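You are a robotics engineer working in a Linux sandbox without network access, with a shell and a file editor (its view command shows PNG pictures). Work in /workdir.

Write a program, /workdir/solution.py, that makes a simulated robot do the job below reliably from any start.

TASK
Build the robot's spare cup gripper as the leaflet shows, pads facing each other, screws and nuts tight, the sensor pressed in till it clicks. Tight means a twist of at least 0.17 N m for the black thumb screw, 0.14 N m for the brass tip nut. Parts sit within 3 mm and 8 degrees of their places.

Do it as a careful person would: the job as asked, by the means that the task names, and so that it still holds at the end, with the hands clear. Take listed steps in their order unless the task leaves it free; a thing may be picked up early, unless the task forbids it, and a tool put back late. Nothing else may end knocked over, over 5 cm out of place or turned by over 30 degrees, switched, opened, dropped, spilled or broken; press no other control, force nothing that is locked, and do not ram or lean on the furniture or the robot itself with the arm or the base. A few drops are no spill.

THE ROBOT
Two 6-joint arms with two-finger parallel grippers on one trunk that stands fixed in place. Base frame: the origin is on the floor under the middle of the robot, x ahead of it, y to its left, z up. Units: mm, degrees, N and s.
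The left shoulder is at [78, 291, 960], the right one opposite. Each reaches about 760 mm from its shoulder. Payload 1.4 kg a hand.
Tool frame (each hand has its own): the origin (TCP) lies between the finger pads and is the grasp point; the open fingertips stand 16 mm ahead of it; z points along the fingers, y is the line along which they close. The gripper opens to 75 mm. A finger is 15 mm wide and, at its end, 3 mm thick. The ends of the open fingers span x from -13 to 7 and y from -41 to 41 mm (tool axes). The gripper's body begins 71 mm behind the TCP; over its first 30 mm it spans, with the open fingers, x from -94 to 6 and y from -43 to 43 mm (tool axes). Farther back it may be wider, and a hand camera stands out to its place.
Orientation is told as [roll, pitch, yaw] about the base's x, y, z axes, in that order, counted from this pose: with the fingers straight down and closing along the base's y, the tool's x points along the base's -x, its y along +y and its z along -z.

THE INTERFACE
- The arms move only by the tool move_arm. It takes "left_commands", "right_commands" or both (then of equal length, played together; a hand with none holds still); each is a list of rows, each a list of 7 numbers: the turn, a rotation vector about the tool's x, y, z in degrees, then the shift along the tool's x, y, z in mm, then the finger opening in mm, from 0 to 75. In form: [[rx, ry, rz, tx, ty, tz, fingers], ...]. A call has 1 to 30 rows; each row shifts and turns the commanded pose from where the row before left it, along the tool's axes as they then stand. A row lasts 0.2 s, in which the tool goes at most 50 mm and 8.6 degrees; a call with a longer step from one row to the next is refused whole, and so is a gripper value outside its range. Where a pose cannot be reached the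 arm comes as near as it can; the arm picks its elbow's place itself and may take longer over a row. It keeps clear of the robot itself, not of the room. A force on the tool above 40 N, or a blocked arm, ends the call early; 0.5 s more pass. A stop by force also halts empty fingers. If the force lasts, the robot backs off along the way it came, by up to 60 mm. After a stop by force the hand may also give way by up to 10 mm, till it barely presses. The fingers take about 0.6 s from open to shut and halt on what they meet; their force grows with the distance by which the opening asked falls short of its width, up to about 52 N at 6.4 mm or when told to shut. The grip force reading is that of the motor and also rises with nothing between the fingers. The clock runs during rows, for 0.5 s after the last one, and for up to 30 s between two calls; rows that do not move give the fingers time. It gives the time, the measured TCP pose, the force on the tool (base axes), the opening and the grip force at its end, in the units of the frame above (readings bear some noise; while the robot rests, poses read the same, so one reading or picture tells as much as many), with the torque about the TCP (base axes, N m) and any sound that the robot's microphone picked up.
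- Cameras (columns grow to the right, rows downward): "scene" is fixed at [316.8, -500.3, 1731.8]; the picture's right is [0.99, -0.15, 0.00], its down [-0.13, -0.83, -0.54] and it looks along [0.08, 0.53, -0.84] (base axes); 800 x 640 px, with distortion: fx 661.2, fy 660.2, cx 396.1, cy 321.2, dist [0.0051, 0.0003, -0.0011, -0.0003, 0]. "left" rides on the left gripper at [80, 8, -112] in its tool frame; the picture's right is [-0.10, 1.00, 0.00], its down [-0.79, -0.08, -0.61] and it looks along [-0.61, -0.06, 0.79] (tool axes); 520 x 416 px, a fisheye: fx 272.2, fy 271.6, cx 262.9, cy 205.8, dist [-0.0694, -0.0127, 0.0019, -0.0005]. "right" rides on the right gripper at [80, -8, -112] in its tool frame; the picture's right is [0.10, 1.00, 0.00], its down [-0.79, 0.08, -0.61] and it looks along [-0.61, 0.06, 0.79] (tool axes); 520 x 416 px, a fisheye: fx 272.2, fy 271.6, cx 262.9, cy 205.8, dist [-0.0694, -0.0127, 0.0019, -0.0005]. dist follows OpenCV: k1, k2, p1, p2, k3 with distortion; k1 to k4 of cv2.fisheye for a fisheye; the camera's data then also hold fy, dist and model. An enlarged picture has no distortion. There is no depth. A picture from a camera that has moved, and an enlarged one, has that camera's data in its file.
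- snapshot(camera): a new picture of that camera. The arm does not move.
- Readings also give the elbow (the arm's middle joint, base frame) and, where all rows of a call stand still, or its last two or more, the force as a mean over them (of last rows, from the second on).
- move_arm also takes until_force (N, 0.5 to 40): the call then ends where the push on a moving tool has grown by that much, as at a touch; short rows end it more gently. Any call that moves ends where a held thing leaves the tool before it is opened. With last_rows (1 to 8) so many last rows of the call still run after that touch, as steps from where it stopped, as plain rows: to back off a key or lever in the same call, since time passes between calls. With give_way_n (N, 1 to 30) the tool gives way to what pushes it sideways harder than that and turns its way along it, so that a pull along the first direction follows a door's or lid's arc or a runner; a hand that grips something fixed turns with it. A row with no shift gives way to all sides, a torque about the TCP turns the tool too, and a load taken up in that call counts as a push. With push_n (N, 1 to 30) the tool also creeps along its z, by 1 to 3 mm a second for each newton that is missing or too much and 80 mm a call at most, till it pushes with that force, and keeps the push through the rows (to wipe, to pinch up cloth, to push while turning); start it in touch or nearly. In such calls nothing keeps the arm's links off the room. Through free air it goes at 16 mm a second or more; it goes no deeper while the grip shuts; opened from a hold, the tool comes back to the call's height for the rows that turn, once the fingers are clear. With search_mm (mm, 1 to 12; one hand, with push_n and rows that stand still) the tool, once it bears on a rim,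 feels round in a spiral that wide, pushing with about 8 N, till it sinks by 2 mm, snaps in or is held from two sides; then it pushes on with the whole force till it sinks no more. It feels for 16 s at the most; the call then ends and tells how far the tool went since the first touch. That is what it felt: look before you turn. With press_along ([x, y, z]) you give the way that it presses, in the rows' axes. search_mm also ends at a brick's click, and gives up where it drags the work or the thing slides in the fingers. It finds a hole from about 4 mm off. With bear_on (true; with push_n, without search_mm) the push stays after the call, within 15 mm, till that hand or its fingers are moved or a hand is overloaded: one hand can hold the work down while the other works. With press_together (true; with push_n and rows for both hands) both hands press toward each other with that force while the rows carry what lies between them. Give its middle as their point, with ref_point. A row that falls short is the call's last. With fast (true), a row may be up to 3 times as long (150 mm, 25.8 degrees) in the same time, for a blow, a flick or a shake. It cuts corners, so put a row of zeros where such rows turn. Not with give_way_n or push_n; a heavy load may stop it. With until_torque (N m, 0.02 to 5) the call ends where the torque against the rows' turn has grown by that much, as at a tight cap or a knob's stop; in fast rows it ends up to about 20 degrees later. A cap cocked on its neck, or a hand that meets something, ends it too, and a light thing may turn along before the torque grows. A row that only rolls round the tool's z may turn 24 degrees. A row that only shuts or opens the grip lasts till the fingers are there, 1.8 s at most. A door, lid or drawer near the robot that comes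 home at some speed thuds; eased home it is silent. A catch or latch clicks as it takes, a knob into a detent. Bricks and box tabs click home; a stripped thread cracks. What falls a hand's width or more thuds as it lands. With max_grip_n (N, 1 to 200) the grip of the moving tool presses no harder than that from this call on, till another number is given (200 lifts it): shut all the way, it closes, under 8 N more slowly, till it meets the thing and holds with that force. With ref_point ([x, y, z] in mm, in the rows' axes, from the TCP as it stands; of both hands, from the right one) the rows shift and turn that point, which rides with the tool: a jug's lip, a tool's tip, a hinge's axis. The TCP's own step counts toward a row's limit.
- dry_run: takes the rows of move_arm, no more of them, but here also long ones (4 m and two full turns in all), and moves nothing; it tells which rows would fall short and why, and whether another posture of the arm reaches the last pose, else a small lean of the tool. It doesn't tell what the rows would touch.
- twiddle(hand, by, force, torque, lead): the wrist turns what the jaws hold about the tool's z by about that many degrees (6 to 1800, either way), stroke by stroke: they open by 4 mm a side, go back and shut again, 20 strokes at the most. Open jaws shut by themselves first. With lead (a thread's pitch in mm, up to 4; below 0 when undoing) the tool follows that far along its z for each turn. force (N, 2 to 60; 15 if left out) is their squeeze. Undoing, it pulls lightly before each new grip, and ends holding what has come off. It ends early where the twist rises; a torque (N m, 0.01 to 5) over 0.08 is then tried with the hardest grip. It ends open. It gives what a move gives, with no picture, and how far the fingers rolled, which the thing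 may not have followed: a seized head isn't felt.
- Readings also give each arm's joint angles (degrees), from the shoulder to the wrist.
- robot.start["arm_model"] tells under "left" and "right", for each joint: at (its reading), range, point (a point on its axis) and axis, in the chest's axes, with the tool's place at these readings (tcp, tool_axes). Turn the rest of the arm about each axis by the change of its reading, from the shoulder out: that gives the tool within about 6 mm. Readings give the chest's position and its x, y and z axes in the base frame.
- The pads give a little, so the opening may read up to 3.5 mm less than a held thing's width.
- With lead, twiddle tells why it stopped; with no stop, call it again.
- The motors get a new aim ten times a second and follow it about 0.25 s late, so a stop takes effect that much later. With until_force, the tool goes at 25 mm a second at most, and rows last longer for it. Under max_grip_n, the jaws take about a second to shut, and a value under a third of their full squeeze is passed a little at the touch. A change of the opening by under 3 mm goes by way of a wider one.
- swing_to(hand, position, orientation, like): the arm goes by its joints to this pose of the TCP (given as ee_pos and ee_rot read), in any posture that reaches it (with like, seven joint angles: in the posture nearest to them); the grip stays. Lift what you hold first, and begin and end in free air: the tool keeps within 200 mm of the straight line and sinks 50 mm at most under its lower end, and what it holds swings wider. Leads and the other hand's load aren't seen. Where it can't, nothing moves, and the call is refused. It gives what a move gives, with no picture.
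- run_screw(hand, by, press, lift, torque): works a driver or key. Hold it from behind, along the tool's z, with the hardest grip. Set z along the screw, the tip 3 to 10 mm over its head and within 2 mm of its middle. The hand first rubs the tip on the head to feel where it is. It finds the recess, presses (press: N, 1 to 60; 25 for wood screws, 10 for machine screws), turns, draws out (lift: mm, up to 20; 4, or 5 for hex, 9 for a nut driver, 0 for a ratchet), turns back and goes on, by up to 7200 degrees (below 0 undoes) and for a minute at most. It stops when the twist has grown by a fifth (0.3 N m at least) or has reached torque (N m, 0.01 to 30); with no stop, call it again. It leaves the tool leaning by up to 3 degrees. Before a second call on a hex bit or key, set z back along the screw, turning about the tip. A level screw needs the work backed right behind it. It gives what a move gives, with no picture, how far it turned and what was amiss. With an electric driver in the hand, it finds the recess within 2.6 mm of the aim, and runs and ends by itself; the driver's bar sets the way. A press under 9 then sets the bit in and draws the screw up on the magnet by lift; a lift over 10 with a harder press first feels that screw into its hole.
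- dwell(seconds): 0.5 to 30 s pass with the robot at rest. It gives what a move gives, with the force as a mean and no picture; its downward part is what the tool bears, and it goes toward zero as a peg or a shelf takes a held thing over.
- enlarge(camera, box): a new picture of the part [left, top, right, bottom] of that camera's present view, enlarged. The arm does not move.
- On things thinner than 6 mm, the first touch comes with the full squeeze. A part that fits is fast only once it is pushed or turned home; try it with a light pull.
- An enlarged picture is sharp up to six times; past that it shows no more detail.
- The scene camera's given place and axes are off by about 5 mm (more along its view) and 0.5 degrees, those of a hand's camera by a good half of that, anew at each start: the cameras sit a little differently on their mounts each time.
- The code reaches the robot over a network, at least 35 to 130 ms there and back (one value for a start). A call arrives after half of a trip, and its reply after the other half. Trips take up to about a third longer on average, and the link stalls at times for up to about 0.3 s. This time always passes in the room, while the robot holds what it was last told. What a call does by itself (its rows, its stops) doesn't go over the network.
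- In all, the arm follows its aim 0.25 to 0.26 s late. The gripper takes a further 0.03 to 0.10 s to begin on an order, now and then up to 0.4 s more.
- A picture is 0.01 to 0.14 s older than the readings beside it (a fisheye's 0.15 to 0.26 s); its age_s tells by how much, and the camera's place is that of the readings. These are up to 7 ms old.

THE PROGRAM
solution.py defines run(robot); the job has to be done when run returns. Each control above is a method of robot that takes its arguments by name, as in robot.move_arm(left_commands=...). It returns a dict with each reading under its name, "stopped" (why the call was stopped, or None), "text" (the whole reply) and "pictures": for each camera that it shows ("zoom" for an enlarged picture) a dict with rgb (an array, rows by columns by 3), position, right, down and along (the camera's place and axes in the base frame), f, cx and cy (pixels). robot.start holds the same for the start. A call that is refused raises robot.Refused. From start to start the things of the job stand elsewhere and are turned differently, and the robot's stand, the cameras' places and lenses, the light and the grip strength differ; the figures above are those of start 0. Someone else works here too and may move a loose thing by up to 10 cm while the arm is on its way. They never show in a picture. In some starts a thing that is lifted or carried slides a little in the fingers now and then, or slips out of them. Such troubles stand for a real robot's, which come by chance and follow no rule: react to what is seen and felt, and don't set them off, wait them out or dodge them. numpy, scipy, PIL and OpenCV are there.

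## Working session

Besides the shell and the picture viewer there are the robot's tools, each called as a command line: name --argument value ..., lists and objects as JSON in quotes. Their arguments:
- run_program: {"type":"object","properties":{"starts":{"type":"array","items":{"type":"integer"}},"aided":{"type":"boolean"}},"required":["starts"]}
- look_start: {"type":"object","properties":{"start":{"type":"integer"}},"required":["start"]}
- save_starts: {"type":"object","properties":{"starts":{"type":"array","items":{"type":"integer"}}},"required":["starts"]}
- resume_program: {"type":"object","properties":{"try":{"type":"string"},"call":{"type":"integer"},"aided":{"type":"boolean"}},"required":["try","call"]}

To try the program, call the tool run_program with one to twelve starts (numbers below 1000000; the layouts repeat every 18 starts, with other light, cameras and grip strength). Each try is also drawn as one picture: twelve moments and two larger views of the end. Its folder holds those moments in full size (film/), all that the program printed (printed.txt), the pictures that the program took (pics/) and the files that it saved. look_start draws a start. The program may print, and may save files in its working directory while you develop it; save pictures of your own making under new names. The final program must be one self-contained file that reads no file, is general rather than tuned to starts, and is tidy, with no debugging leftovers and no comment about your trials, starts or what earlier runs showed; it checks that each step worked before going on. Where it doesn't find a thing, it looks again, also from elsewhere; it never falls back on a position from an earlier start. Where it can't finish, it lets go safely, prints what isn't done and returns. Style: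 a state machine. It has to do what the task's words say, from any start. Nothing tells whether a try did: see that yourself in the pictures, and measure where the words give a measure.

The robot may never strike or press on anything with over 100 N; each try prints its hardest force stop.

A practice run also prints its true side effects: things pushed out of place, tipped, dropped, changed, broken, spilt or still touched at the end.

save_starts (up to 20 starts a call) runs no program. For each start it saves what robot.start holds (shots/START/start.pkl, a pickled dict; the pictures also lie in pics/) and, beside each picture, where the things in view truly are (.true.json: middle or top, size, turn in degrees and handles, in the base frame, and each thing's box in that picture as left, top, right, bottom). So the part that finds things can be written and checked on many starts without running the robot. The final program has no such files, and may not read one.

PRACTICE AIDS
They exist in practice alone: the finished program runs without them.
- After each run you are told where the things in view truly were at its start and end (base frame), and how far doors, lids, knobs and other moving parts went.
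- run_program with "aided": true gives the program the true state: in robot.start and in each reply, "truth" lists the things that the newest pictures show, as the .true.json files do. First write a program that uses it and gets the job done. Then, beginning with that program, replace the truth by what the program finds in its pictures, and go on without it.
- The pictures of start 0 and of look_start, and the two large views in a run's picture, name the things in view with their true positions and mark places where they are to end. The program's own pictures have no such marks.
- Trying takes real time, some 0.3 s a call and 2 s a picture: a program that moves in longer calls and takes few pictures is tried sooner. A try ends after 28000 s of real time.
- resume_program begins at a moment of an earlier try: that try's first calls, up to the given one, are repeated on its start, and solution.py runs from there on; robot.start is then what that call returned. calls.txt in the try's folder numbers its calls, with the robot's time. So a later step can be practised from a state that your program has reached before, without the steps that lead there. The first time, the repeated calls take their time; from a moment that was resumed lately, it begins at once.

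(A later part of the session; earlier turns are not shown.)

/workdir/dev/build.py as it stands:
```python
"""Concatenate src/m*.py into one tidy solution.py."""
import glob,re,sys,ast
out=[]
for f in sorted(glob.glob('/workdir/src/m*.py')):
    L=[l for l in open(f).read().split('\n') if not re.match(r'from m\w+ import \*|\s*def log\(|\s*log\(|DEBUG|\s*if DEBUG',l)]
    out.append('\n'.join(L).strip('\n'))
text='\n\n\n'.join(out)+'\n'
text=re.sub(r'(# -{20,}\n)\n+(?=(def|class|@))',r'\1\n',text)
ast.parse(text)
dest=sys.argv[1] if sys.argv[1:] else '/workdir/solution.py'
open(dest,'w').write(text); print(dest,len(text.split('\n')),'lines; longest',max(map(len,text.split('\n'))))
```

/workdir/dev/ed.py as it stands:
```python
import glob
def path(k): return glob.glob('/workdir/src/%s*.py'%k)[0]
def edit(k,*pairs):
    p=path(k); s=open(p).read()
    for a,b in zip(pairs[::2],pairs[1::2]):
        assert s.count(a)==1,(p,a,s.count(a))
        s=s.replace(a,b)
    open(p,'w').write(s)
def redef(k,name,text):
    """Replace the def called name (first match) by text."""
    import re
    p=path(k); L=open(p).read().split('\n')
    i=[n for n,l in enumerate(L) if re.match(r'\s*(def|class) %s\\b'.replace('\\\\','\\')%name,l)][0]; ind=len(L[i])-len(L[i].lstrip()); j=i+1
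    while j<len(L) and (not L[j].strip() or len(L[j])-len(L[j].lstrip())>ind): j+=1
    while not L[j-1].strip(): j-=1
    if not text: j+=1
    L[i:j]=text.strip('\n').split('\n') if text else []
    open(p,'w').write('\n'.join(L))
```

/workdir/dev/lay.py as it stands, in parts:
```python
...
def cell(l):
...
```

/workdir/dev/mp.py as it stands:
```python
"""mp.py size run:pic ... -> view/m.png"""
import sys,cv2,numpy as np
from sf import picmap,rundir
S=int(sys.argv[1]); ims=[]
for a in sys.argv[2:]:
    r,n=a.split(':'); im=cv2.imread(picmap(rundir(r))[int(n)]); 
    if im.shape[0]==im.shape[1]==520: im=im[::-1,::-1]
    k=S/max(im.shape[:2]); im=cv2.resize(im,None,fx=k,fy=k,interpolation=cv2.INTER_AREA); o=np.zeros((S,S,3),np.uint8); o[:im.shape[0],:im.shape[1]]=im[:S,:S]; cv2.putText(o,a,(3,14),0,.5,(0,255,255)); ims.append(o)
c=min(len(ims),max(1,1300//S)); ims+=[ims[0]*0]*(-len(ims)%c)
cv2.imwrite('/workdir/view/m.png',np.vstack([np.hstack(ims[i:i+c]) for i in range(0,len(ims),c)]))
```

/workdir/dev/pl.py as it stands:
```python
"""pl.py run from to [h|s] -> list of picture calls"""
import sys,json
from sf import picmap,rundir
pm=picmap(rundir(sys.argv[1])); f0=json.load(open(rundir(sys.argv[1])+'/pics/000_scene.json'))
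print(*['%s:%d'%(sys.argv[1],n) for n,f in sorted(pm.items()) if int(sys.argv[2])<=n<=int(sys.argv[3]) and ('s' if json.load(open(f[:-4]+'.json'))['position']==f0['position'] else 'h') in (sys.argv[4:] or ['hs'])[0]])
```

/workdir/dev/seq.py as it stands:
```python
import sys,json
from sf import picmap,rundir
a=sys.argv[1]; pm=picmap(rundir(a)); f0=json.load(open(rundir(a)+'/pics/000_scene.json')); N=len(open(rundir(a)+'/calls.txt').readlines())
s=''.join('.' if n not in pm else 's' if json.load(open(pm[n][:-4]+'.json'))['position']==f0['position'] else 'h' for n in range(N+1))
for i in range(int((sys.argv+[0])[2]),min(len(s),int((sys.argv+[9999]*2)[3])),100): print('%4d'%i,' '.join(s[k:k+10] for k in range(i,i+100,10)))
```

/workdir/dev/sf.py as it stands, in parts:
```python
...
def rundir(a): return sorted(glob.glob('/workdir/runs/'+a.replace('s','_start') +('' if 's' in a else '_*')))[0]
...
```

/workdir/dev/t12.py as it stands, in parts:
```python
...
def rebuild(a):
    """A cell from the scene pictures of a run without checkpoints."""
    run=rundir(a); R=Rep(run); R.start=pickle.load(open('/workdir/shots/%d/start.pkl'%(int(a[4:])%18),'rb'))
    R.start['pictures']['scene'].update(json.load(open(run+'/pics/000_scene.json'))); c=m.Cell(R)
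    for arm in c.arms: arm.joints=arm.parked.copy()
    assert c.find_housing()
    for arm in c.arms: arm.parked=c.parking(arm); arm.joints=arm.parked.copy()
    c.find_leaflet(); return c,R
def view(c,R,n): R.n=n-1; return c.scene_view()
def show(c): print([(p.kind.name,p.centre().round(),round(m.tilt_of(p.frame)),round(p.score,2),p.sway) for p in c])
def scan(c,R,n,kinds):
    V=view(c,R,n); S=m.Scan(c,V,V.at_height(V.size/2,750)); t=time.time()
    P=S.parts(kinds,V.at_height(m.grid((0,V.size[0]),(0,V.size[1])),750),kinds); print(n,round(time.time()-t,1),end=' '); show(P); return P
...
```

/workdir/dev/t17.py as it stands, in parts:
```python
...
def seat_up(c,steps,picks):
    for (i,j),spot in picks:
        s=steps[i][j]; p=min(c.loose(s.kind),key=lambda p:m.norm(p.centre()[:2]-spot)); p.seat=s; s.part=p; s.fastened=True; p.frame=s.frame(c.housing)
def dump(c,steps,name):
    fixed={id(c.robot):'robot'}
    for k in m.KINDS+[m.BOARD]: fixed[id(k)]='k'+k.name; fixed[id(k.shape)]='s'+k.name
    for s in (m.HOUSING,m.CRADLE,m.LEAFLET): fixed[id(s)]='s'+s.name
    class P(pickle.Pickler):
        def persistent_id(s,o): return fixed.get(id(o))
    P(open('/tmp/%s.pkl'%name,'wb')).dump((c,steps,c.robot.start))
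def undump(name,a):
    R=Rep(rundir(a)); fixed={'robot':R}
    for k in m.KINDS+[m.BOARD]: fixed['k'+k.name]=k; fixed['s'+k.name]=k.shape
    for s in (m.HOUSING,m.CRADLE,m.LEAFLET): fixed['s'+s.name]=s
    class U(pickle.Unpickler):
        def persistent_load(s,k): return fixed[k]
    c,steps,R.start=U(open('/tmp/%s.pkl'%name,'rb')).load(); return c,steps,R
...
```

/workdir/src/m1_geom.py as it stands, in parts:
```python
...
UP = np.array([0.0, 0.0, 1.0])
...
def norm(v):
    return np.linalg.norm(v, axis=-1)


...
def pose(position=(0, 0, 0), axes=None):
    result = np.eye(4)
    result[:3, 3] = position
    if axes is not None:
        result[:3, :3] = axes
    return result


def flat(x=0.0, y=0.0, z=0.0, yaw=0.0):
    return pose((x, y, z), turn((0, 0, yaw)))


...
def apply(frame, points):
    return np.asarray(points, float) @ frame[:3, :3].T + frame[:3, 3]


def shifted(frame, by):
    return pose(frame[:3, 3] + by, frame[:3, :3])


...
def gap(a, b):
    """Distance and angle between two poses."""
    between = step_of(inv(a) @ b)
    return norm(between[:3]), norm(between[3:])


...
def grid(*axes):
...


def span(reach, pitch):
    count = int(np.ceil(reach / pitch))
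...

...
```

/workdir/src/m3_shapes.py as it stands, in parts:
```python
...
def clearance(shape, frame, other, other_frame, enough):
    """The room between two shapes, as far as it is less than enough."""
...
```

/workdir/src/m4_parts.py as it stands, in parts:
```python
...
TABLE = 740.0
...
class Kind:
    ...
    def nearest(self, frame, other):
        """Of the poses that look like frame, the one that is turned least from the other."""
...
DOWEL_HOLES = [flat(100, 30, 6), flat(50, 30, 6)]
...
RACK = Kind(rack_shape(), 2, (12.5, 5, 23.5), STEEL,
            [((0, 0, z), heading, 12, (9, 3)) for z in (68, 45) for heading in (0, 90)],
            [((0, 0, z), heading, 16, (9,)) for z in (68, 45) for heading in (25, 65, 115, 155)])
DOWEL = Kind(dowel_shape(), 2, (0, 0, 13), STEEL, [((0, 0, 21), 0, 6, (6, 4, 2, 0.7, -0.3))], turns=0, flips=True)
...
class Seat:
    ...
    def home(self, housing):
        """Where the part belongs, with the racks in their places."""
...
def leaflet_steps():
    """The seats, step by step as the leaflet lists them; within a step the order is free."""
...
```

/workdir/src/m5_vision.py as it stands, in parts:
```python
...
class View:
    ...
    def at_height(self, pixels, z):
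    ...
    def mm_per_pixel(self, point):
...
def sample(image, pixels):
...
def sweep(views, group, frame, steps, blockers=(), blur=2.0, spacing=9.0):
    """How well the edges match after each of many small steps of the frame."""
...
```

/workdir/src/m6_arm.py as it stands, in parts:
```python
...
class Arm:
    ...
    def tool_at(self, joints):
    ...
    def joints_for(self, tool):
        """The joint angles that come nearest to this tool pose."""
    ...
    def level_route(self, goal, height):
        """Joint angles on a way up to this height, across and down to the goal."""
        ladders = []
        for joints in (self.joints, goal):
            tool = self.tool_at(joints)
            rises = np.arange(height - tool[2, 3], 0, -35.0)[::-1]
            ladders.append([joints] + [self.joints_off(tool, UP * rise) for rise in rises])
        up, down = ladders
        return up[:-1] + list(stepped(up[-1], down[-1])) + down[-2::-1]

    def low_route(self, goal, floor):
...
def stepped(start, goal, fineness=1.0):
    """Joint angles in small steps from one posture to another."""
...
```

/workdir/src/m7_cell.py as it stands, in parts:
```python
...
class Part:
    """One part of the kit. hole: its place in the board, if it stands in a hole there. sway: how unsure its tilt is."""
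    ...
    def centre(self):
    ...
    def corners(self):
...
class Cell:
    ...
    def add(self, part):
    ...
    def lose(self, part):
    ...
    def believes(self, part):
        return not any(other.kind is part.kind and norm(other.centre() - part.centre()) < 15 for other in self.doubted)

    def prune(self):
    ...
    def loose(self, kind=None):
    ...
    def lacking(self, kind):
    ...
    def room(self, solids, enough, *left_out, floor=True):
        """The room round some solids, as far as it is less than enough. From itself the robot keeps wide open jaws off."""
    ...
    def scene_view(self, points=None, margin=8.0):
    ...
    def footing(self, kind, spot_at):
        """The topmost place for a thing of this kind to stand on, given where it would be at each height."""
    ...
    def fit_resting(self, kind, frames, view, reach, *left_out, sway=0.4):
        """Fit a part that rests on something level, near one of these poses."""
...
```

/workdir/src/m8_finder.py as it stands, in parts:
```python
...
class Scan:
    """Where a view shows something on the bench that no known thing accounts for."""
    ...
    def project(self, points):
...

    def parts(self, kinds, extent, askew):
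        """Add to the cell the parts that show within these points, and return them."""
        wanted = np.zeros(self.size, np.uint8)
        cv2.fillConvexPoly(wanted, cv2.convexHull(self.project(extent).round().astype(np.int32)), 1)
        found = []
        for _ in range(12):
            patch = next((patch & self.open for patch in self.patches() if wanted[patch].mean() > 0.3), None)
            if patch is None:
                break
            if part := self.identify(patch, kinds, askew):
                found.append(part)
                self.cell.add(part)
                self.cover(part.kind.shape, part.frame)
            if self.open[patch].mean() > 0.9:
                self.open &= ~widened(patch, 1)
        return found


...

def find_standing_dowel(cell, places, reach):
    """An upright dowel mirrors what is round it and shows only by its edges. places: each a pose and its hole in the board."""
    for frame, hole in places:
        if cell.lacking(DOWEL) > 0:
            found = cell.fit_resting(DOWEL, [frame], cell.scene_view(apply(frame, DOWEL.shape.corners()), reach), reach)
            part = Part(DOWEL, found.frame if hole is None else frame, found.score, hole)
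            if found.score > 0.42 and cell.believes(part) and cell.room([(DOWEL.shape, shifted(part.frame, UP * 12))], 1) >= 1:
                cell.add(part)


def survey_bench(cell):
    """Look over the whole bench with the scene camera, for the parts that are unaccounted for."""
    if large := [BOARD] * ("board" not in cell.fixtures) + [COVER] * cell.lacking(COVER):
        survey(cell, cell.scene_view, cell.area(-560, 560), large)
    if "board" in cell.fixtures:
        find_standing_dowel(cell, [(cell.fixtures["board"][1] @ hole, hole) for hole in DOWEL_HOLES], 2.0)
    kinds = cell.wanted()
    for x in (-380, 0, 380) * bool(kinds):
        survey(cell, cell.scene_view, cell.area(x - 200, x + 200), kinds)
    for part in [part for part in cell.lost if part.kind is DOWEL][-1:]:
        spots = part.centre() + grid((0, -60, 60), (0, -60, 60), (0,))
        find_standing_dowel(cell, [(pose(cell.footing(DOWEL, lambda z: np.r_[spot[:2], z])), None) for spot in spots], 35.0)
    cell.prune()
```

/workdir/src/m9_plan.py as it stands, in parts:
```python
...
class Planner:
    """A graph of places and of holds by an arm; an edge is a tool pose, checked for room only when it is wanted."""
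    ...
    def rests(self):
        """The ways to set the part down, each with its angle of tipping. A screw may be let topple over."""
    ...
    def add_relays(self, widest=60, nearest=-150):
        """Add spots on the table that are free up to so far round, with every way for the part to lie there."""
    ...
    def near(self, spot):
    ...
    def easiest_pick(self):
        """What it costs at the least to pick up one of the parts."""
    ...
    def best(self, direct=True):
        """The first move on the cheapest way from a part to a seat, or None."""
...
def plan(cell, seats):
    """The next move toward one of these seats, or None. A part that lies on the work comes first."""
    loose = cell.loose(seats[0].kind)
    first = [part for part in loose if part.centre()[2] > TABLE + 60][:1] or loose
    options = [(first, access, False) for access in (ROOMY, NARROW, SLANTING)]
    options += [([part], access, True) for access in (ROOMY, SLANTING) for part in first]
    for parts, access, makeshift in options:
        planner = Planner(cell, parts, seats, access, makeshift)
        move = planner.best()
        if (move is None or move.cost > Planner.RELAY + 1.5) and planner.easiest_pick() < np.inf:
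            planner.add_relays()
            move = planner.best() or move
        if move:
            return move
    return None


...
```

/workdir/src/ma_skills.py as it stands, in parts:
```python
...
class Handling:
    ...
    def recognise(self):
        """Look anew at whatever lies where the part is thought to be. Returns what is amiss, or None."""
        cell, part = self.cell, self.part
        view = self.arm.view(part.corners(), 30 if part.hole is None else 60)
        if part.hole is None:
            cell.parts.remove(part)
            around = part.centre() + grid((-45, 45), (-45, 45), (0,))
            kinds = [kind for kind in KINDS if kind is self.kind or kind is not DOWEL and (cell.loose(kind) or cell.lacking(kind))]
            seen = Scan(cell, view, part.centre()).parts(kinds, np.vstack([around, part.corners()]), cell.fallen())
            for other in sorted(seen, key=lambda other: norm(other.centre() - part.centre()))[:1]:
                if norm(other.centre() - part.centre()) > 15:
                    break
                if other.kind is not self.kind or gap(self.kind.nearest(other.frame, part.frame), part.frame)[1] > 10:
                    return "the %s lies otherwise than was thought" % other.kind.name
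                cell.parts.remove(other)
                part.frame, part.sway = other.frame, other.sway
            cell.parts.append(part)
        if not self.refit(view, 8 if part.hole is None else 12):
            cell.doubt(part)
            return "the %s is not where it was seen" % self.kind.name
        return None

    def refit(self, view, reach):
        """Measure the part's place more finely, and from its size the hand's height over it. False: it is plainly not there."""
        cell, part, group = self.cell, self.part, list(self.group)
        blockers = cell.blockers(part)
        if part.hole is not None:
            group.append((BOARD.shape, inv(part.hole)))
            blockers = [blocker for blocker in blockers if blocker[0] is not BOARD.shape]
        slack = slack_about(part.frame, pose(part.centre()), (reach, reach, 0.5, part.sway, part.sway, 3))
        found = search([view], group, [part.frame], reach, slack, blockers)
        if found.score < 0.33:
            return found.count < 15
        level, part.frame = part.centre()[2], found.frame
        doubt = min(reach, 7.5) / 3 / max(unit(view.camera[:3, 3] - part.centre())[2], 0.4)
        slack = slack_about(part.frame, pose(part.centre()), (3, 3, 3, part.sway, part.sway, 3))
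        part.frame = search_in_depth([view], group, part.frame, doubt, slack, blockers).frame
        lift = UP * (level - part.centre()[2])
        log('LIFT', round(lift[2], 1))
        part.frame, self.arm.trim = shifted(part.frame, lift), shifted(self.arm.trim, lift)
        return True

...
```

```bash
cd /workdir/dev; export OMP_NUM_THREADS=1; cat > t19.py <<'EOF'
from t17 import *
mode=sys.argv[1]
c,steps,R=undump('c215','042s215'); seats=[s for s in steps[1] if not s.part]
K=m.RACK
if mode=='deep': K.grips=[(a,b,w,(9,3,0.5)) for a,b,w,_ in K.grips]
rng=np.random.default_rng(1); out=[]
for ri in (1,2,3):
  row=[]
  for yaw in range(0,360,60):
    while True:
        spot=m.apply(c.housing,(rng.uniform(-250,250),rng.uniform(-130,130),-70))
        f=m.flat(*spot,yaw)@K.rests[ri][0]
        if c.room([(K.shape,m.shifted(f,m.UP*6))],5)>=5: break
    p=m.Part(K,f,0.7); c.parts.append(p); t=time.time()
    P=m.Planner(c,[p],seats,m.ROOMY,False); e=P.easiest_pick(); r=[]
    if e<np.inf:
      for w in (60,25):
        P.add_relays(w); mv=P.best(); r.append(mv and round(float(mv.cost),1))
    print(mode,ri,yaw,spot.round(),round(float(e),1),r,round(time.time()-t,1),flush=True)
    c.parts.remove(p)
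p,=scan(c,R,181,[m.RACK]);P=m.Planner(c,[p],seats,m.ROOMY,False)
for w in (60,25):
    P.add_relays(w); mv=P.best(); print(mv and mv.cost)
EOF
python t19.py old > /tmp/a.txt & python t19.py deep > /tmp/b.txt; wait; paste /tmp/a.txt /tmp/b.txt
```

```text
old 1 0 [418. 165. 740.] inf [] 0.1	deep 1 0 [418. 165. 740.] inf [] 0.1
old 1 60 [559. 323. 740.] inf [] 0.0	deep 1 60 [559. 323. 740.] inf [] 0.0
old 1 120 [658. 184. 740.] inf [] 0.0	deep 1 120 [658. 184. 740.] inf [] 0.0
old 1 180 [525. 286. 740.] inf [] 0.0	deep 1 180 [525. 286. 740.] inf [] 0.0
old 1 240 [413. -11. 740.] 0.8 [18.7, 16.2] 2.3	deep 1 240 [413. -11. 740.] 0.8 [11.1, 11.1] 1.9
old 1 300 [635. 167. 740.] inf [] 0.0	deep 1 300 [635. 167. 740.] inf [] 0.0
old 2 0 [649. 139. 740.] inf [] 0.0	deep 2 0 [649. 139. 740.] inf [] 0.0
old 2 60 [644.   5. 740.] inf [] 0.0	deep 2 60 [644.   5. 740.] inf [] 0.0
old 2 120 [663.  46. 740.] inf [] 0.0	deep 2 120 [663.  46. 740.] inf [] 0.0
old 2 180 [426. 246. 740.] inf [] 0.1	deep 2 180 [426. 246. 740.] 2.2 [21.8, 20.4] 3.4
old 2 240 [610. 293. 740.] 1.8 [28.8, 19.0] 1.6	deep 2 240 [610. 293. 740.] 1.8 [28.8, 19.0] 1.8
old 2 300 [649. 324. 740.] inf [] 0.0	deep 2 300 [649. 324. 740.] inf [] 0.0
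old 3 0 [623. 322. 740.] inf [] 0.0	deep 3 0 [623. 322. 740.] inf [] 0.0
old 3 60 [664. 107. 740.] inf [] 0.0	deep 3 60 [664. 107. 740.] inf [] 0.0
old 3 120 [561. 391. 740.] 1.3 [None, None] 1.4	deep 3 120 [561. 391. 740.] 1.3 [19.9, 16.2] 1.6
old 3 180 [591. 395. 740.] 2.0 [None, None] 1.6	deep 3 180 [591. 395. 740.] 2.0 [13.0, 13.0] 1.8
old 3 240 [597. 408. 740.] 1.5 [None, None] 1.4	deep 3 240 [597. 408. 740.] 1.3 [11.9, 9.3] 1.6
old 3 300 [600. 300. 740.] inf [] 0.0	deep 3 300 [600. 300. 740.] inf [] 0.0
181 0.3 [('jaw rack', array([613., 332., 745.]), 93, np.float64(0.68), 0.4)]	181 0.3 [('jaw rack', array([613., 332., 745.]), 93, np.float64(0.68), 0.4)]
None	23.031027050396546
None	17.20522096558141
```

```bash
cd /workdir/dev; export OMP_NUM_THREADS=1; cat > e1.py <<'EOF'
from ed import *
edit('m9','''        if (move is None or move.cost > Planner.RELAY + 1.5) and planner.easiest_pick() < np.inf:
            planner.add_relays()
            move = planner.best() or move
''','''        for dear, widest in ((Planner.RELAY + 1.5, 60), (12, 25)):
            if (move is None or move.cost > dear) and planner.easiest_pick() < np.inf:
                planner.add_relays(widest)
                move = planner.best() or move
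''')
edit('m4','heading, 12, (9, 3)) for z in (68, 45)','heading, 12, (9, 3, 0.5)) for z in (68, 45)')
EOF
python e1.py; cat > t19.py <<'EOF'
from t17 import *
mode=sys.argv[1]
c,steps,R=undump('c215','042s215'); seats=[s for s in steps[1] if not s.part]
K=m.RACK
if mode=='deep': K.grips=[(a,b,w,(9,3,0.5,-1.5)) for a,b,w,_ in K.grips]
rng=np.random.default_rng(1); out=[]
for ri in (1,2,3):
  row=[]
  for yaw in range(0,360,60):
    while True:
        spot=m.apply(c.housing,(rng.uniform(-250,250),rng.uniform(-130,130),-70))
        f=m.flat(*spot,yaw)@K.rests[ri][0]
        if c.room([(K.shape,m.shifted(f,m.UP*6))],5)>=5: break
    p=m.Part(K,f,0.7); c.parts.append(p); t=time.time()
    mv=m.plan(c,seats)
    print(mode,ri,yaw,spot.round(),mv and (round(float(mv.cost),1),mv.hold.rough,mv.access.spare),round(time.time()-t,1),flush=True)
    c.parts.remove(p)
EOF
python t19.py old > /tmp/a.txt & python t19.py deep > /tmp/b.txt; wait; paste /tmp/a.txt /tmp/b.txt
```

```text
old 1 0 [418. 165. 740.] (19.1, True, 12) 5.1	deep 1 0 [418. 165. 740.] (19.1, True, 12) 4.3
old 1 60 [559. 323. 740.] (20.9, True, 12) 4.6	deep 1 60 [559. 323. 740.] (20.9, True, 12) 4.9
old 1 120 [658. 184. 740.] None 0.5	deep 1 120 [658. 184. 740.] None 0.5
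old 1 180 [525. 286. 740.] (21.3, True, 12) 4.3	deep 1 180 [525. 286. 740.] (21.3, True, 12) 4.5
old 1 240 [413. -11. 740.] (11.1, False, 12) 1.0	deep 1 240 [413. -11. 740.] (10.7, False, 12) 0.9
old 1 300 [635. 167. 740.] (11.9, False, 7) 2.3	deep 1 300 [635. 167. 740.] (13.2, False, 12) 1.9
old 2 0 [649. 139. 740.] None 1.0	deep 2 0 [649. 139. 740.] None 0.7
old 2 60 [644.   5. 740.] (19.1, True, 12) 3.4	deep 2 60 [644.   5. 740.] (19.1, True, 12) 2.9
old 2 120 [663.  46. 740.] None 0.5	deep 2 120 [663.  46. 740.] None 0.5
old 2 180 [426. 246. 740.] (20.4, False, 12) 4.6	deep 2 180 [426. 246. 740.] (20.3, False, 12) 5.6
old 2 240 [610. 293. 740.] (19.0, False, 12) 2.9	deep 2 240 [610. 293. 740.] (19.0, False, 12) 2.7
old 2 300 [649. 324. 740.] (22.4, True, 12) 2.9	deep 2 300 [649. 324. 740.] (22.4, True, 12) 3.8
old 3 0 [623. 322. 740.] (19.4, True, 12) 3.0	deep 3 0 [623. 322. 740.] (19.4, True, 12) 3.2
old 3 60 [664. 107. 740.] None 0.7	deep 3 60 [664. 107. 740.] None 0.7
old 3 120 [561. 391. 740.] (16.2, False, 12) 2.2	deep 3 120 [561. 391. 740.] (16.2, False, 12) 1.9
old 3 180 [591. 395. 740.] (13.0, False, 12) 2.5	deep 3 180 [591. 395. 740.] (10.7, False, 12) 0.9
old 3 240 [597. 408. 740.] (11.9, False, 12) 0.8	deep 3 240 [597. 408. 740.] (10.7, False, 12) 0.6
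old 3 300 [600. 300. 740.] (21.1, True, 12) 4.0	deep 3 300 [600. 300. 740.] (20.0, True, 12) 3.3
```

```bash
cd /workdir/dev; export OMP_NUM_THREADS=1; python seq.py 042s214 475 580 | head -120; python mp.py 400 $(python pl.py 042s214 483 489 s)
```

```text
 475 .hs..hs.ss sssss..h.. h......... h..h...... h..h...... .h.sssssss ssssssss.. ssssssssss sssss..sss ssssssssss
 575 sss...hh.. hh..hhhhh. hh..h.h..h .hh..h.h.s ssssss..h. ..h....... h..h...... ..h....h.. .......h.. .h.....
```

View /workdir/view/m.png

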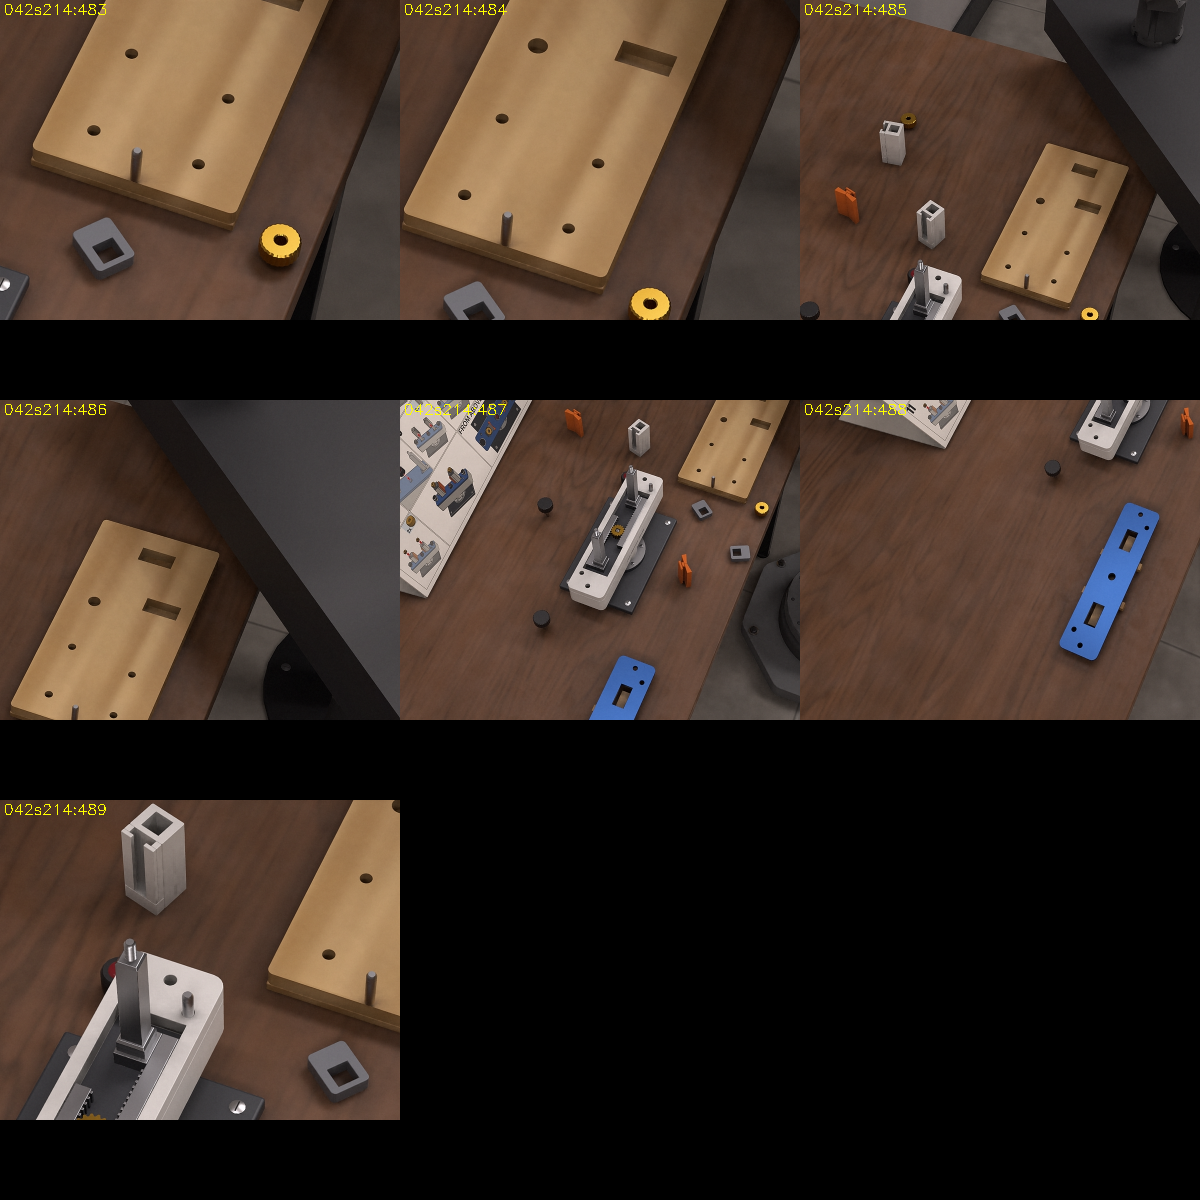

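```bash
cd /workdir/dev; export OMP_NUM_THREADS=1; cat > e1.py <<'EOF'
from ed import *
edit('m8','''    def parts(self, kinds, extent, askew):
''','''    def upright(self, kind, spot, reach):
        """What may, by its edges alone, be a part of this kind that stands within reach of a spot."""
        shifts = grid(*[span(reach, 2 * self.mm)] * 2, (0,))
        middles = self.project(spot + shifts + UP * kind.height / 2)
        scores = sweep([self.view], [(kind.shape, np.eye(4))], pose(spot), np.c_[shifts, 0 * shifts], blur=3 / self.scale, spacing=4.0)
        scores *= sample(self.open.astype(np.float32), middles.reshape(-1, int(len(shifts) ** 0.5), 2)).ravel()
        for _ in range(5):
            best = scores.argmax()
            scores[norm(shifts - shifts[best]) < 8] = 0
            found = self.cell.fit_resting(kind, [pose(self.footing(middles[best], kind.height / 2, kind))], self.view, 3.0)
            part = Part(kind, found.frame, found.score)
            if DEBUG: print(part.centre().round(), round(found.score, 2), found.count)
            if found.count > 19 and self.cell.believes(part) and self.cell.room([(kind.shape, shifted(part.frame, UP * 4))], 1) >= 1:
                yield part

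    def parts(self, kinds, extent, askew):
''','''        find_standing_dowel(cell, [(cell.fixtures["board"][1] @ hole, hole) for hole in DOWEL_HOLES], 2.0)
''','''        find_dowels_in_board(cell)
''','''    for part in [part for part in cell.lost if part.kind is DOWEL][-1:]:
        spots = part.centre() + grid((0, -60, 60), (0, -60, 60), (0,))
        find_standing_dowel(cell, [(pose(cell.footing(DOWEL, lambda z: np.r_[spot[:2], z])), None) for spot in spots], 35.0)
''','''    for part in [part for part in cell.doubted + cell.lost if part.kind is DOWEL and cell.lacking(DOWEL) > 0][-1:]:
        find_upright_dowel(cell, part.centre())
''')
redef('m8','find_standing_dowel','''
def find_dowels_in_board(cell):
    for hole in DOWEL_HOLES:
        if cell.lacking(DOWEL) > 0:
            part = Part(DOWEL, cell.fixtures["board"][1] @ hole, 0.0, hole)
            part.score = cell.fit_resting(DOWEL, [part.frame], cell.scene_view(part.corners()), 2.0).score
            if part.score > 0.42 and cell.believes(part) and cell.room([(DOWEL.shape, shifted(part.frame, UP * 12))], 1) >= 1:
                cell.add(part)


def find_upright_dowel(cell, near):
    """An upright dowel mirrors what is round it, and so makes no patch of odd colour."""
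    seen = []
    for spot in np.r_[near[:2], TABLE] + grid((0, -120, 120), (0, -120, 120), (0,)):
        seen += Scan(cell, cell.scene_view(spot + grid((-65, 65), (-65, 65), (0, 30))), spot).upright(DOWEL, spot, 65)
        if any(part.score > 0.6 for part in seen):
            break
    if seen and (best := max(seen, key=lambda part: part.score)).score > 0.42:
        cell.add(best)
''')
edit('m7','''        return not any(other.kind is part.kind and norm(other.centre() - part.centre()) < 15 for other in self.doubted)
''','''        """False for what was doubted before, and for a part in its seat that is seen once more."""
        others = self.doubted + [other for other in self.parts if other.seat]
        return not any(other.kind is part.kind and norm(other.centre() - part.centre()) < (20 if other.seat else 15) for other in others)
''')
EOF
python e1.py; grep -n "^def span" -A4 ../src/m1_geom.py; python seq.py 042s214 0 60 >/dev/null; cat > t20.py <<'EOF'
from t17 import *
c,R=rebuild('042s214'); m.survey_bench(c); show(c.parts); steps=m.leaflet_steps()
for p in c.loose(m.DOWEL)[:1]: c.lose(p)
j=int(np.argmin([m.norm(s.home(c.housing)[:3,3]-c.fixtures['board'][1][:3,3]) for s in steps[2]]))
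for k,n in ((m.RACK,2),(m.PINION,1)):
    while len(c.loose(k))<n: c.parts.append(m.Part(k,np.eye(4),1))
seat_up(c,steps,[((0,0),(0,0)),((1,0),(0,0)),((1,1),(0,0)),((2,j),(0,0))]); dump(c,steps,'c214')
EOF
python t20.py; cat > t21.py <<'EOF'
from t17 import *
c,steps,R=undump('c214','042s214')
for n in [483,484,489]+list(range(528,543)):
    V=view(c,R,n); spot=V.at_height(V.size/2,740); t=time.time(); S=m.Scan(c,V,spot)
    P=list(S.upright(m.DOWEL,spot,65 if S.scale<1 else 200)); print(n,round(V.mm_per_pixel(spot),2),round(time.time()-t,1),[(p.centre().round().tolist(),round(p.score,2)) for p in P])
EOF
python t21.py
```

```text
108:def span(reach, pitch):
109-    count = int(np.ceil(reach / pitch))
110-    return np.linspace(-reach, reach, 2 * count + 1)
111-
112-
[('dowel', array([342., -40., 759.]), 0, 0.6, 0.4), ('dowel', array([307., -75., 759.]), 0, 0.6, 0.4), ('cover', array([683., 276., 755.]), 0, np.float64(0.71), 0.4), ('finger', array([ 451., -333.,  768.]), 0, np.float64(0.8), 0.4), ('tip nut', array([ 409., -385.,  747.]), 0, np.float64(0.57), 0.4), ('finger', array([ 455., -176.,  768.]), 0, np.float64(0.81), 0.4), ('pad', array([ 541., -256.,  762.]), 1, np.float64(0.71), 0.4), ('tip plate', array([411., -16., 744.]), 0, np.float64(0.77), 0.4), ('thumb screw', array([ 643., -104.,  758.]), 0, np.float64(0.68), 0.4), ('tip nut', array([323.,  22., 747.]), 0, np.float64(0.59), 0.4), ('jaw rack', array([726., 181., 786.]), 0, np.float64(0.67), 0.4), ('jaw rack', array([742., -36., 786.]), 0, np.float64(0.45), 0.4), ('pad', array([487.,  88., 762.]), 0, np.float64(0.82), 0.4), ('tip plate', array([390.,  82., 744.]), 0, np.float64(0.74), 0.4), ('thumb screw', array([709.,  85., 758.]), 0, np.float64(0.64), 0.4), ('pinion', array([560., 154., 744.]), 0, np.float64(0.78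), 0.4)]
483 0.28 0.3 [([380.0, -44.0, 769.0], 0.86), ([378.0, -47.0, 769.0], 0.55)]
484 0.29 0.4 []
489 0.29 0.4 [([525.0, -61.0, 823.0], 0.24), ([506.0, -119.0, 753.0], 0.22), ([515.0, -116.0, 753.0], 0.28)]
528 0.28 0.3 [([380.0, -44.0, 769.0], 0.86), ([378.0, -47.0, 769.0], 0.55), ([384.0, -48.0, 769.0], 0.31)]
529 0.29 0.4 []
530 0.7 1.0 [([478.0, -171.0, 753.0], 0.23)]
531 0.49 0.5 [([206.0, -128.0, 753.0], 0.21), ([175.0, -158.0, 753.0], 0.23)]
532 0.78 0.9 []
533 0.73 0.6 []
534 0.29 0.4 [([525.0, -60.0, 823.0], 0.22), ([506.0, -119.0, 753.0], 0.22), ([515.0, -116.0, 753.0], 0.27)]
535 0.29 0.4 [([508.0, -116.0, 753.0], 0.4), ([504.0, -123.0, 753.0], 0.16)]
536 0.27 0.5 [([477.0, 5.0, 762.0], 0.2), ([465.0, 0.0, 762.0], 0.23)]
537 0.28 0.4 [([380.0, -44.0, 769.0], 0.87), ([378.0, -48.0, 769.0], 0.55)]
538 0.29 0.4 [([473.0, -190.0, 753.0], 0.14)]
539 0.27 0.3 [([380.0, -44.0, 769.0], 0.84), ([477.0, 5.0, 762.0], 0.22)]
540 0.28 0.5 [([574.0, 18.0, 813.0], 0.19)]
541 0.28 0.3 [([508.0, -117.0, 753.0], 0.38)]
542 0.27 0.4 [([575.0, 20.0, 813.0], 0.19)]
```

```bash
cd /workdir/dev; export OMP_NUM_THREADS=1; cat > e1.py <<'EOF'
from ed import *
edit('ma','''                if norm(other.centre() - part.centre()) > 15:
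                    break
                if other.kind is not self.kind or gap(self.kind.nearest(other.frame, part.frame), part.frame)[1] > 10:
''','''                elsewhere = norm(other.centre() - part.centre()) > 15
                if elsewhere and not self.displaced_by(other, view):
                    break
                if elsewhere or other.kind is not self.kind or gap(self.kind.nearest(other.frame, part.frame), part.frame)[1] > 10:
''','''    def refit(self, view, reach):
''','''    def displaced_by(self, other, view):
        """Whether a sighting takes up room where the part was thought to be, and fits the picture better."""
        return (clearance(other.kind.shape, other.frame, self.kind.shape, self.part.frame, 3) < 2
                and other.score > self.cell.fit_resting(self.kind, [self.part.frame], view, 8.0, other).score)

    def refit(self, view, reach):
''')
edit('m6','''        return up[:-1] + list(stepped(up[-1], down[-1])) + down[-2::-1]
''','''        return up[:-1] + self.across(up[-1], down[-1]) + down[-2::-1]

    def across(self, start, goal):
        """Joint angles from one posture to another. Beside the robot, where the room is unknown, the arm stays folded."""
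        for end, other in ((start, goal), (goal, start)):
            if np.abs(end - self.FOLDED)[1:].max() < 8 and end[0] < min(other[0], -30) - 5:
                corner = np.r_[min(other[0], -30), end[1:]]
                return [*stepped(start, corner)[:-1], *stepped(corner, goal)]
        return list(stepped(start, goal))
''')
EOF
python e1.py; grep -n "^def clearance" -A22 ../src/m3_shapes.py; cat > t22.py <<'EOF'
from t17 import *
c,R=rebuild('042s211'); m.survey_bench(c); arm=c.arms[1]; print(arm.parked)
p=min(c.loose(m.NUT),key=lambda p:p.centre()[1]); show([p])
steps=m.leaflet_steps(); c.parts=[q for q in c.parts if q is p]
tool=m.flat(*p.centre()[:2],775,-20)@m.pose(axes=m.FINGERS_DOWN); goal=arm.joints_for(tool); print(goal)
for j in arm.level_route(goal,790): print(j.round(),arm.tool_at(j)[:3,3].round())
EOF
python t22.py; python seq.py 042s211 0 300; cat $(python -c "from off import *; print(rundir('042s211'))")/printed.txt
```

```text
164:def clearance(shape, frame, other, other_frame, enough):
165-    """The room between two shapes, as far as it is less than enough."""
166-    between = inv(frame) @ other_frame
167-    (centre, radius), (other_centre, other_radius) = shape.ball(), other.ball()
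168-    if norm(apply(between, other_centre) - centre) > radius + other_radius + enough:
169-        return enough
170-    room = enough
171-    for solid, probe, place in ((shape, other, between), (other, shape, inv(between))):
172-        centre, radius = probe.ball()
173-        if solid.distance(apply(place, centre)) > radius + enough:
174-            return enough
175-        points = apply(place, probe.cloud())
176-        near = ((points > solid.corners().min(0) - enough) & (points < solid.corners().max(0) + enough)).all(1)
177-        if near.any():
178-            room = min(room, float(solid.distance(points[near]).min()))
179-    return room
180-
181-
182-def hidden(points, eye, shape, frame, grow=0.0):
183-    """Which of the points a placed shape hides from the eye."""
184-    centre, radius = shape.ball()
185-    result = np.zeros(len(points), bool)
186-    rays, towards = unit(points - eye), apply(frame, centre) - eye
   0 ...ssss..s s..sssssss ssssssssss ssssssssss ssssssssss .h.hh.h.hh .h.hh.h.h. .h....hs.h s.....hs.h s....hs.h.
 100 .h.....h.. ...hs....h s..hs.hs.. hs.h.....h .....hs... hs.....hs. .hs.....hs ..hs...hs. ...hs..hs. ...hs.hs..
 200 .hs.hs..h. ssssss..ss ssss..ssss ss...hhhh. h.ssssss.. ssssss..ss ssss...hhh h.hhhhh..h .hh.h.hh.h .hh.h.hh..
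Setback: the jaw rack is not where it was seen
Setback: the jaw rack is not in its seat
Setback: the jaw rack is not where it was seen
Setback: the jaw rack is not where it was seen
Setback: no jaw rack is in sight
Setback: the jaw rack is not where it was seen
Setback: the right arm was stopped on its way: stopped in row 12 (right hand): the force on the tool passed its limit at 46 N (the readings are from after the stop); the commanded pose is now the measured one
The gripper is built.Traceback (most recent call last):
  File "/workdir/dev/t22.py", line 2, in <module>
    c,R=rebuild('042s211'); m.survey_bench(c); arm=c.arms[1]; print(arm.parked)
        ~~~~~~~^^^^^^^^^^^
  File "/workdir/dev/t12.py", line 8, in rebuild
    assert c.find_housing()
           ~~~~~~~~~~~~~~^^
AssertionError
```

```bash
cd /workdir/dev; export OMP_NUM_THREADS=1; sed -i 's/assert c.find_housing()/assert c.find_housing() or c.find_housing()/' t12.py; python t22.py; python mp.py 300 $(python pl.py 042s211 95 110 h) $(python pl.py 042s211 143 157 h)
```

```text
[-110.  -18.  116.   72.   90.    0.]
[('tip nut', array([ 460., -408.,  747.]), 1, np.float64(0.62), 0.4)]
[-15.5   52.5   75.98  51.52  90.     4.5 ]
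[-110.  -18.  116.   72.   90.    0.] [  -4. -477.  992.]
[-107.  -18.  116.   72.   90.    0.] [   5. -480.  992.]
[-104.  -18.  116.   72.   90.    0.] [  14. -482.  992.]
[-101.  -18.  116.   72.   90.    0.] [  24. -484.  992.]
[-98. -18. 116.  72.  90.   0.] [  33. -486.  992.]
[-95. -18. 116.  72.  90.   0.] [  43. -487.  992.]
[-92. -18. 116.  72.  90.   0.] [  53. -488.  992.]
[-89. -18. 116.  72.  90.   0.] [  62. -488.  992.]
[-86. -18. 116.  72.  90.   0.] [  72. -487.  992.]
[-83. -18. 116.  72.  90.   0.] [  82. -487.  992.]
[-80. -18. 116.  72.  90.   0.] [  91. -485.  992.]
[-77. -18. 116.  72.  90.   0.] [ 101. -483.  992.]
[-74. -18. 116.  72.  90.   0.] [ 110. -481.  992.]
[-71. -18. 116.  72.  90.   0.] [ 120. -478.  992.]
[-69. -18. 116.  72.  90.   0.] [ 129. -475.  992.]
[-66. -18. 116.  72.  90.   0.] [ 138. -471.  992.]
[-63. -18. 116.  72.  90.   0.] [ 146. -467.  992.]
[-60. -18. 116.  72.  90.   0.] [ 155. -462.  992.]
[-57. -18. 116.  72.  90.   0.] [ 163. -457.  992.]
[-54. -18. 116.  72.  90.   0.] [ 171. -451.  992.]
[-51. -18. 116.  72.  90.   0.] [ 179. -445.  992.]
[-48. -18. 116.  72.  90.   0.] [ 186. -439.  992.]
[-45. -18. 116.  72.  90.   0.] [ 193. -432.  992.]
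[-42. -18. 116.  72.  90.   0.] [ 200. -425.  992.]
[-39. -18. 116.  72.  90.   0.] [ 206. -418.  992.]
[-36. -18. 116.  72.  90.   0.] [ 212. -410.  992.]
[-33. -18. 116.  72.  90.   0.] [ 218. -402.  992.]
[-30. -18. 116.  72.  90.   0.] [ 223. -394.  992.]
[-29. -14. 114.  71.  90.   0.] [ 237. -399.  990.]
[-28. -10. 111.  70.  90.   0.] [ 252. -404.  987.]
[-28.  -6. 109.  69.  90.   1.] [ 267. -408.  983.]
[-27.  -3. 107.  68.  90.   1.] [ 283. -412.  978.]
[-26.   1. 105.  67.  90.   1.] [ 298. -415.  971.]
[-25.   5. 102.  66.  90.   1.] [ 313. -418.  963.]
[-24.   9. 100.  65.  90.   2.] [ 328. -420.  955.]
[-24.  13.  98.  64.  90.   2.] [ 343. -422.  945.]
[-23.  17.  96.  63.  90.   2.] [ 357. -423.  934.]
[-22.  20.  93.  62.  90.   2.] [ 372. -424.  921.]
[-21.  24.  91.  61.  90.   3.] [ 385. -424.  908.]
[-20.  28.  89.  60.  90.   3.] [ 398. -423.  894.]
[-20.  32.  86.  59.  90.   3.] [ 411. -422.  879.]
[-19.  36.  84.  58.  90.   3.] [ 423. -420.  863.]
[-18.  40.  82.  57.  90.   4.] [ 433. -418.  846.]
[-17.  43.  80.  56.  90.   4.] [ 443. -415.  828.]
[-16.  47.  77.  55.  90.   4.] [ 453. -411.  809.]
[-15.  51.  75.  54.  90.   4.] [ 461. -408.  790.]
[-15.  52.  76.  52.  90.   5.] [ 461. -408.  775.]
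```

View /workdir/view/m.png

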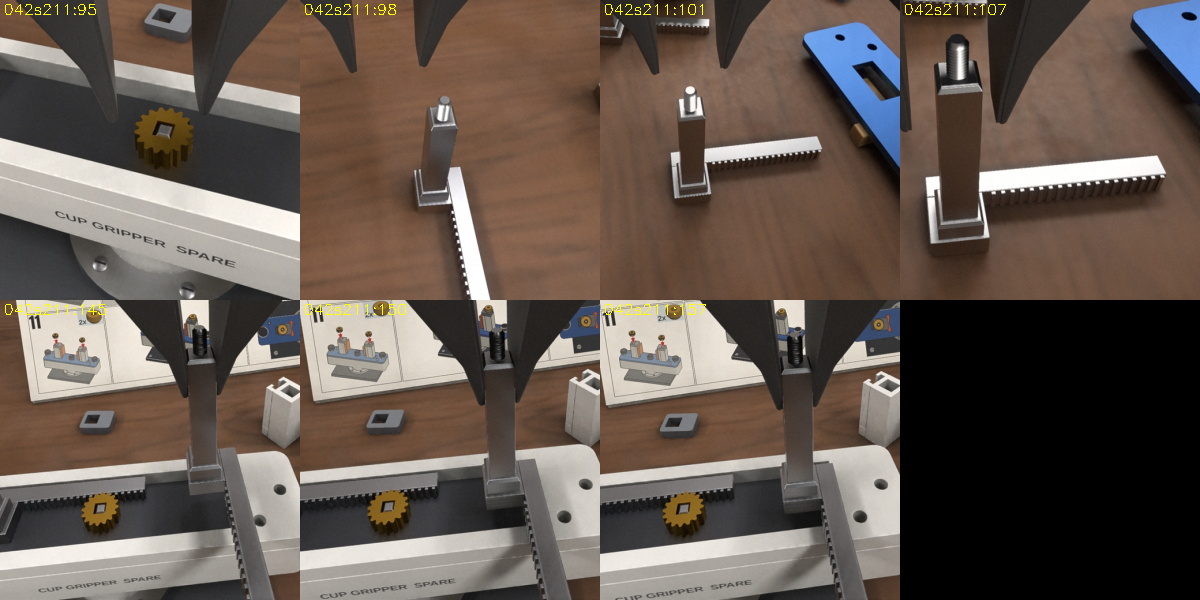

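```bash
cd /workdir; export OMP_NUM_THREADS=1; python dev/build.py; cp solution.py snap/solution_043.py; python -m pyflakes solution.py 2>&1 | head; python -c "import solution"; diff snap/solution_042.py solution.py | grep -c '^[<>]'; (cd dev; timeout 100 python t13.py | tail -8)
```

```text
/workdir/solution.py 2945 lines; longest 137
python3.13: No module named pyflakes
82
040s190 1163 pad [401. -43. 758.] tilt 63 score 0.74 count 178 sway 10.0 open 0.54 fill 0.54 room 3.8 low 740.8
040s186 834 pad [624. -53. 755.] tilt 88 score 0.82 count 136 sway 10.0 open 0.81 fill 0.81 room 6.5 low 744.3
040s189 88 pinion [520. 150. 808.] tilt 41 score 0.53 count 39 sway 10.0 open 0.68 fill 0.63 room -1.1 low 799.3
040s189 93 pinion [520. 150. 808.] tilt 41 score 0.51 count 39 sway 10.0 open 0.68 fill 0.63 room -1.1 low 799.3
040s189 95 pinion [520. 150. 808.] tilt 41 score 0.52 count 39 sway 10.0 open 0.68 fill 0.63 room -1.1 low 799.3
039s176 90 pinion [316. 442. 808.] tilt 49 score 0.63 count 58 sway 10.0 open 0.79 fill 0.78 room -1.4 low 798.7
039s176 95 pinion [316. 441. 810.] tilt 49 score 0.65 count 50 sway 10.0 open 0.80 fill 0.80 room -0.1 low 800.1
039s176 98 pinion [316. 441. 810.] tilt 49 score 0.64 count 49 sway 10.0 open 0.80 fill 0.80 room -0.1 low 800.1
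```

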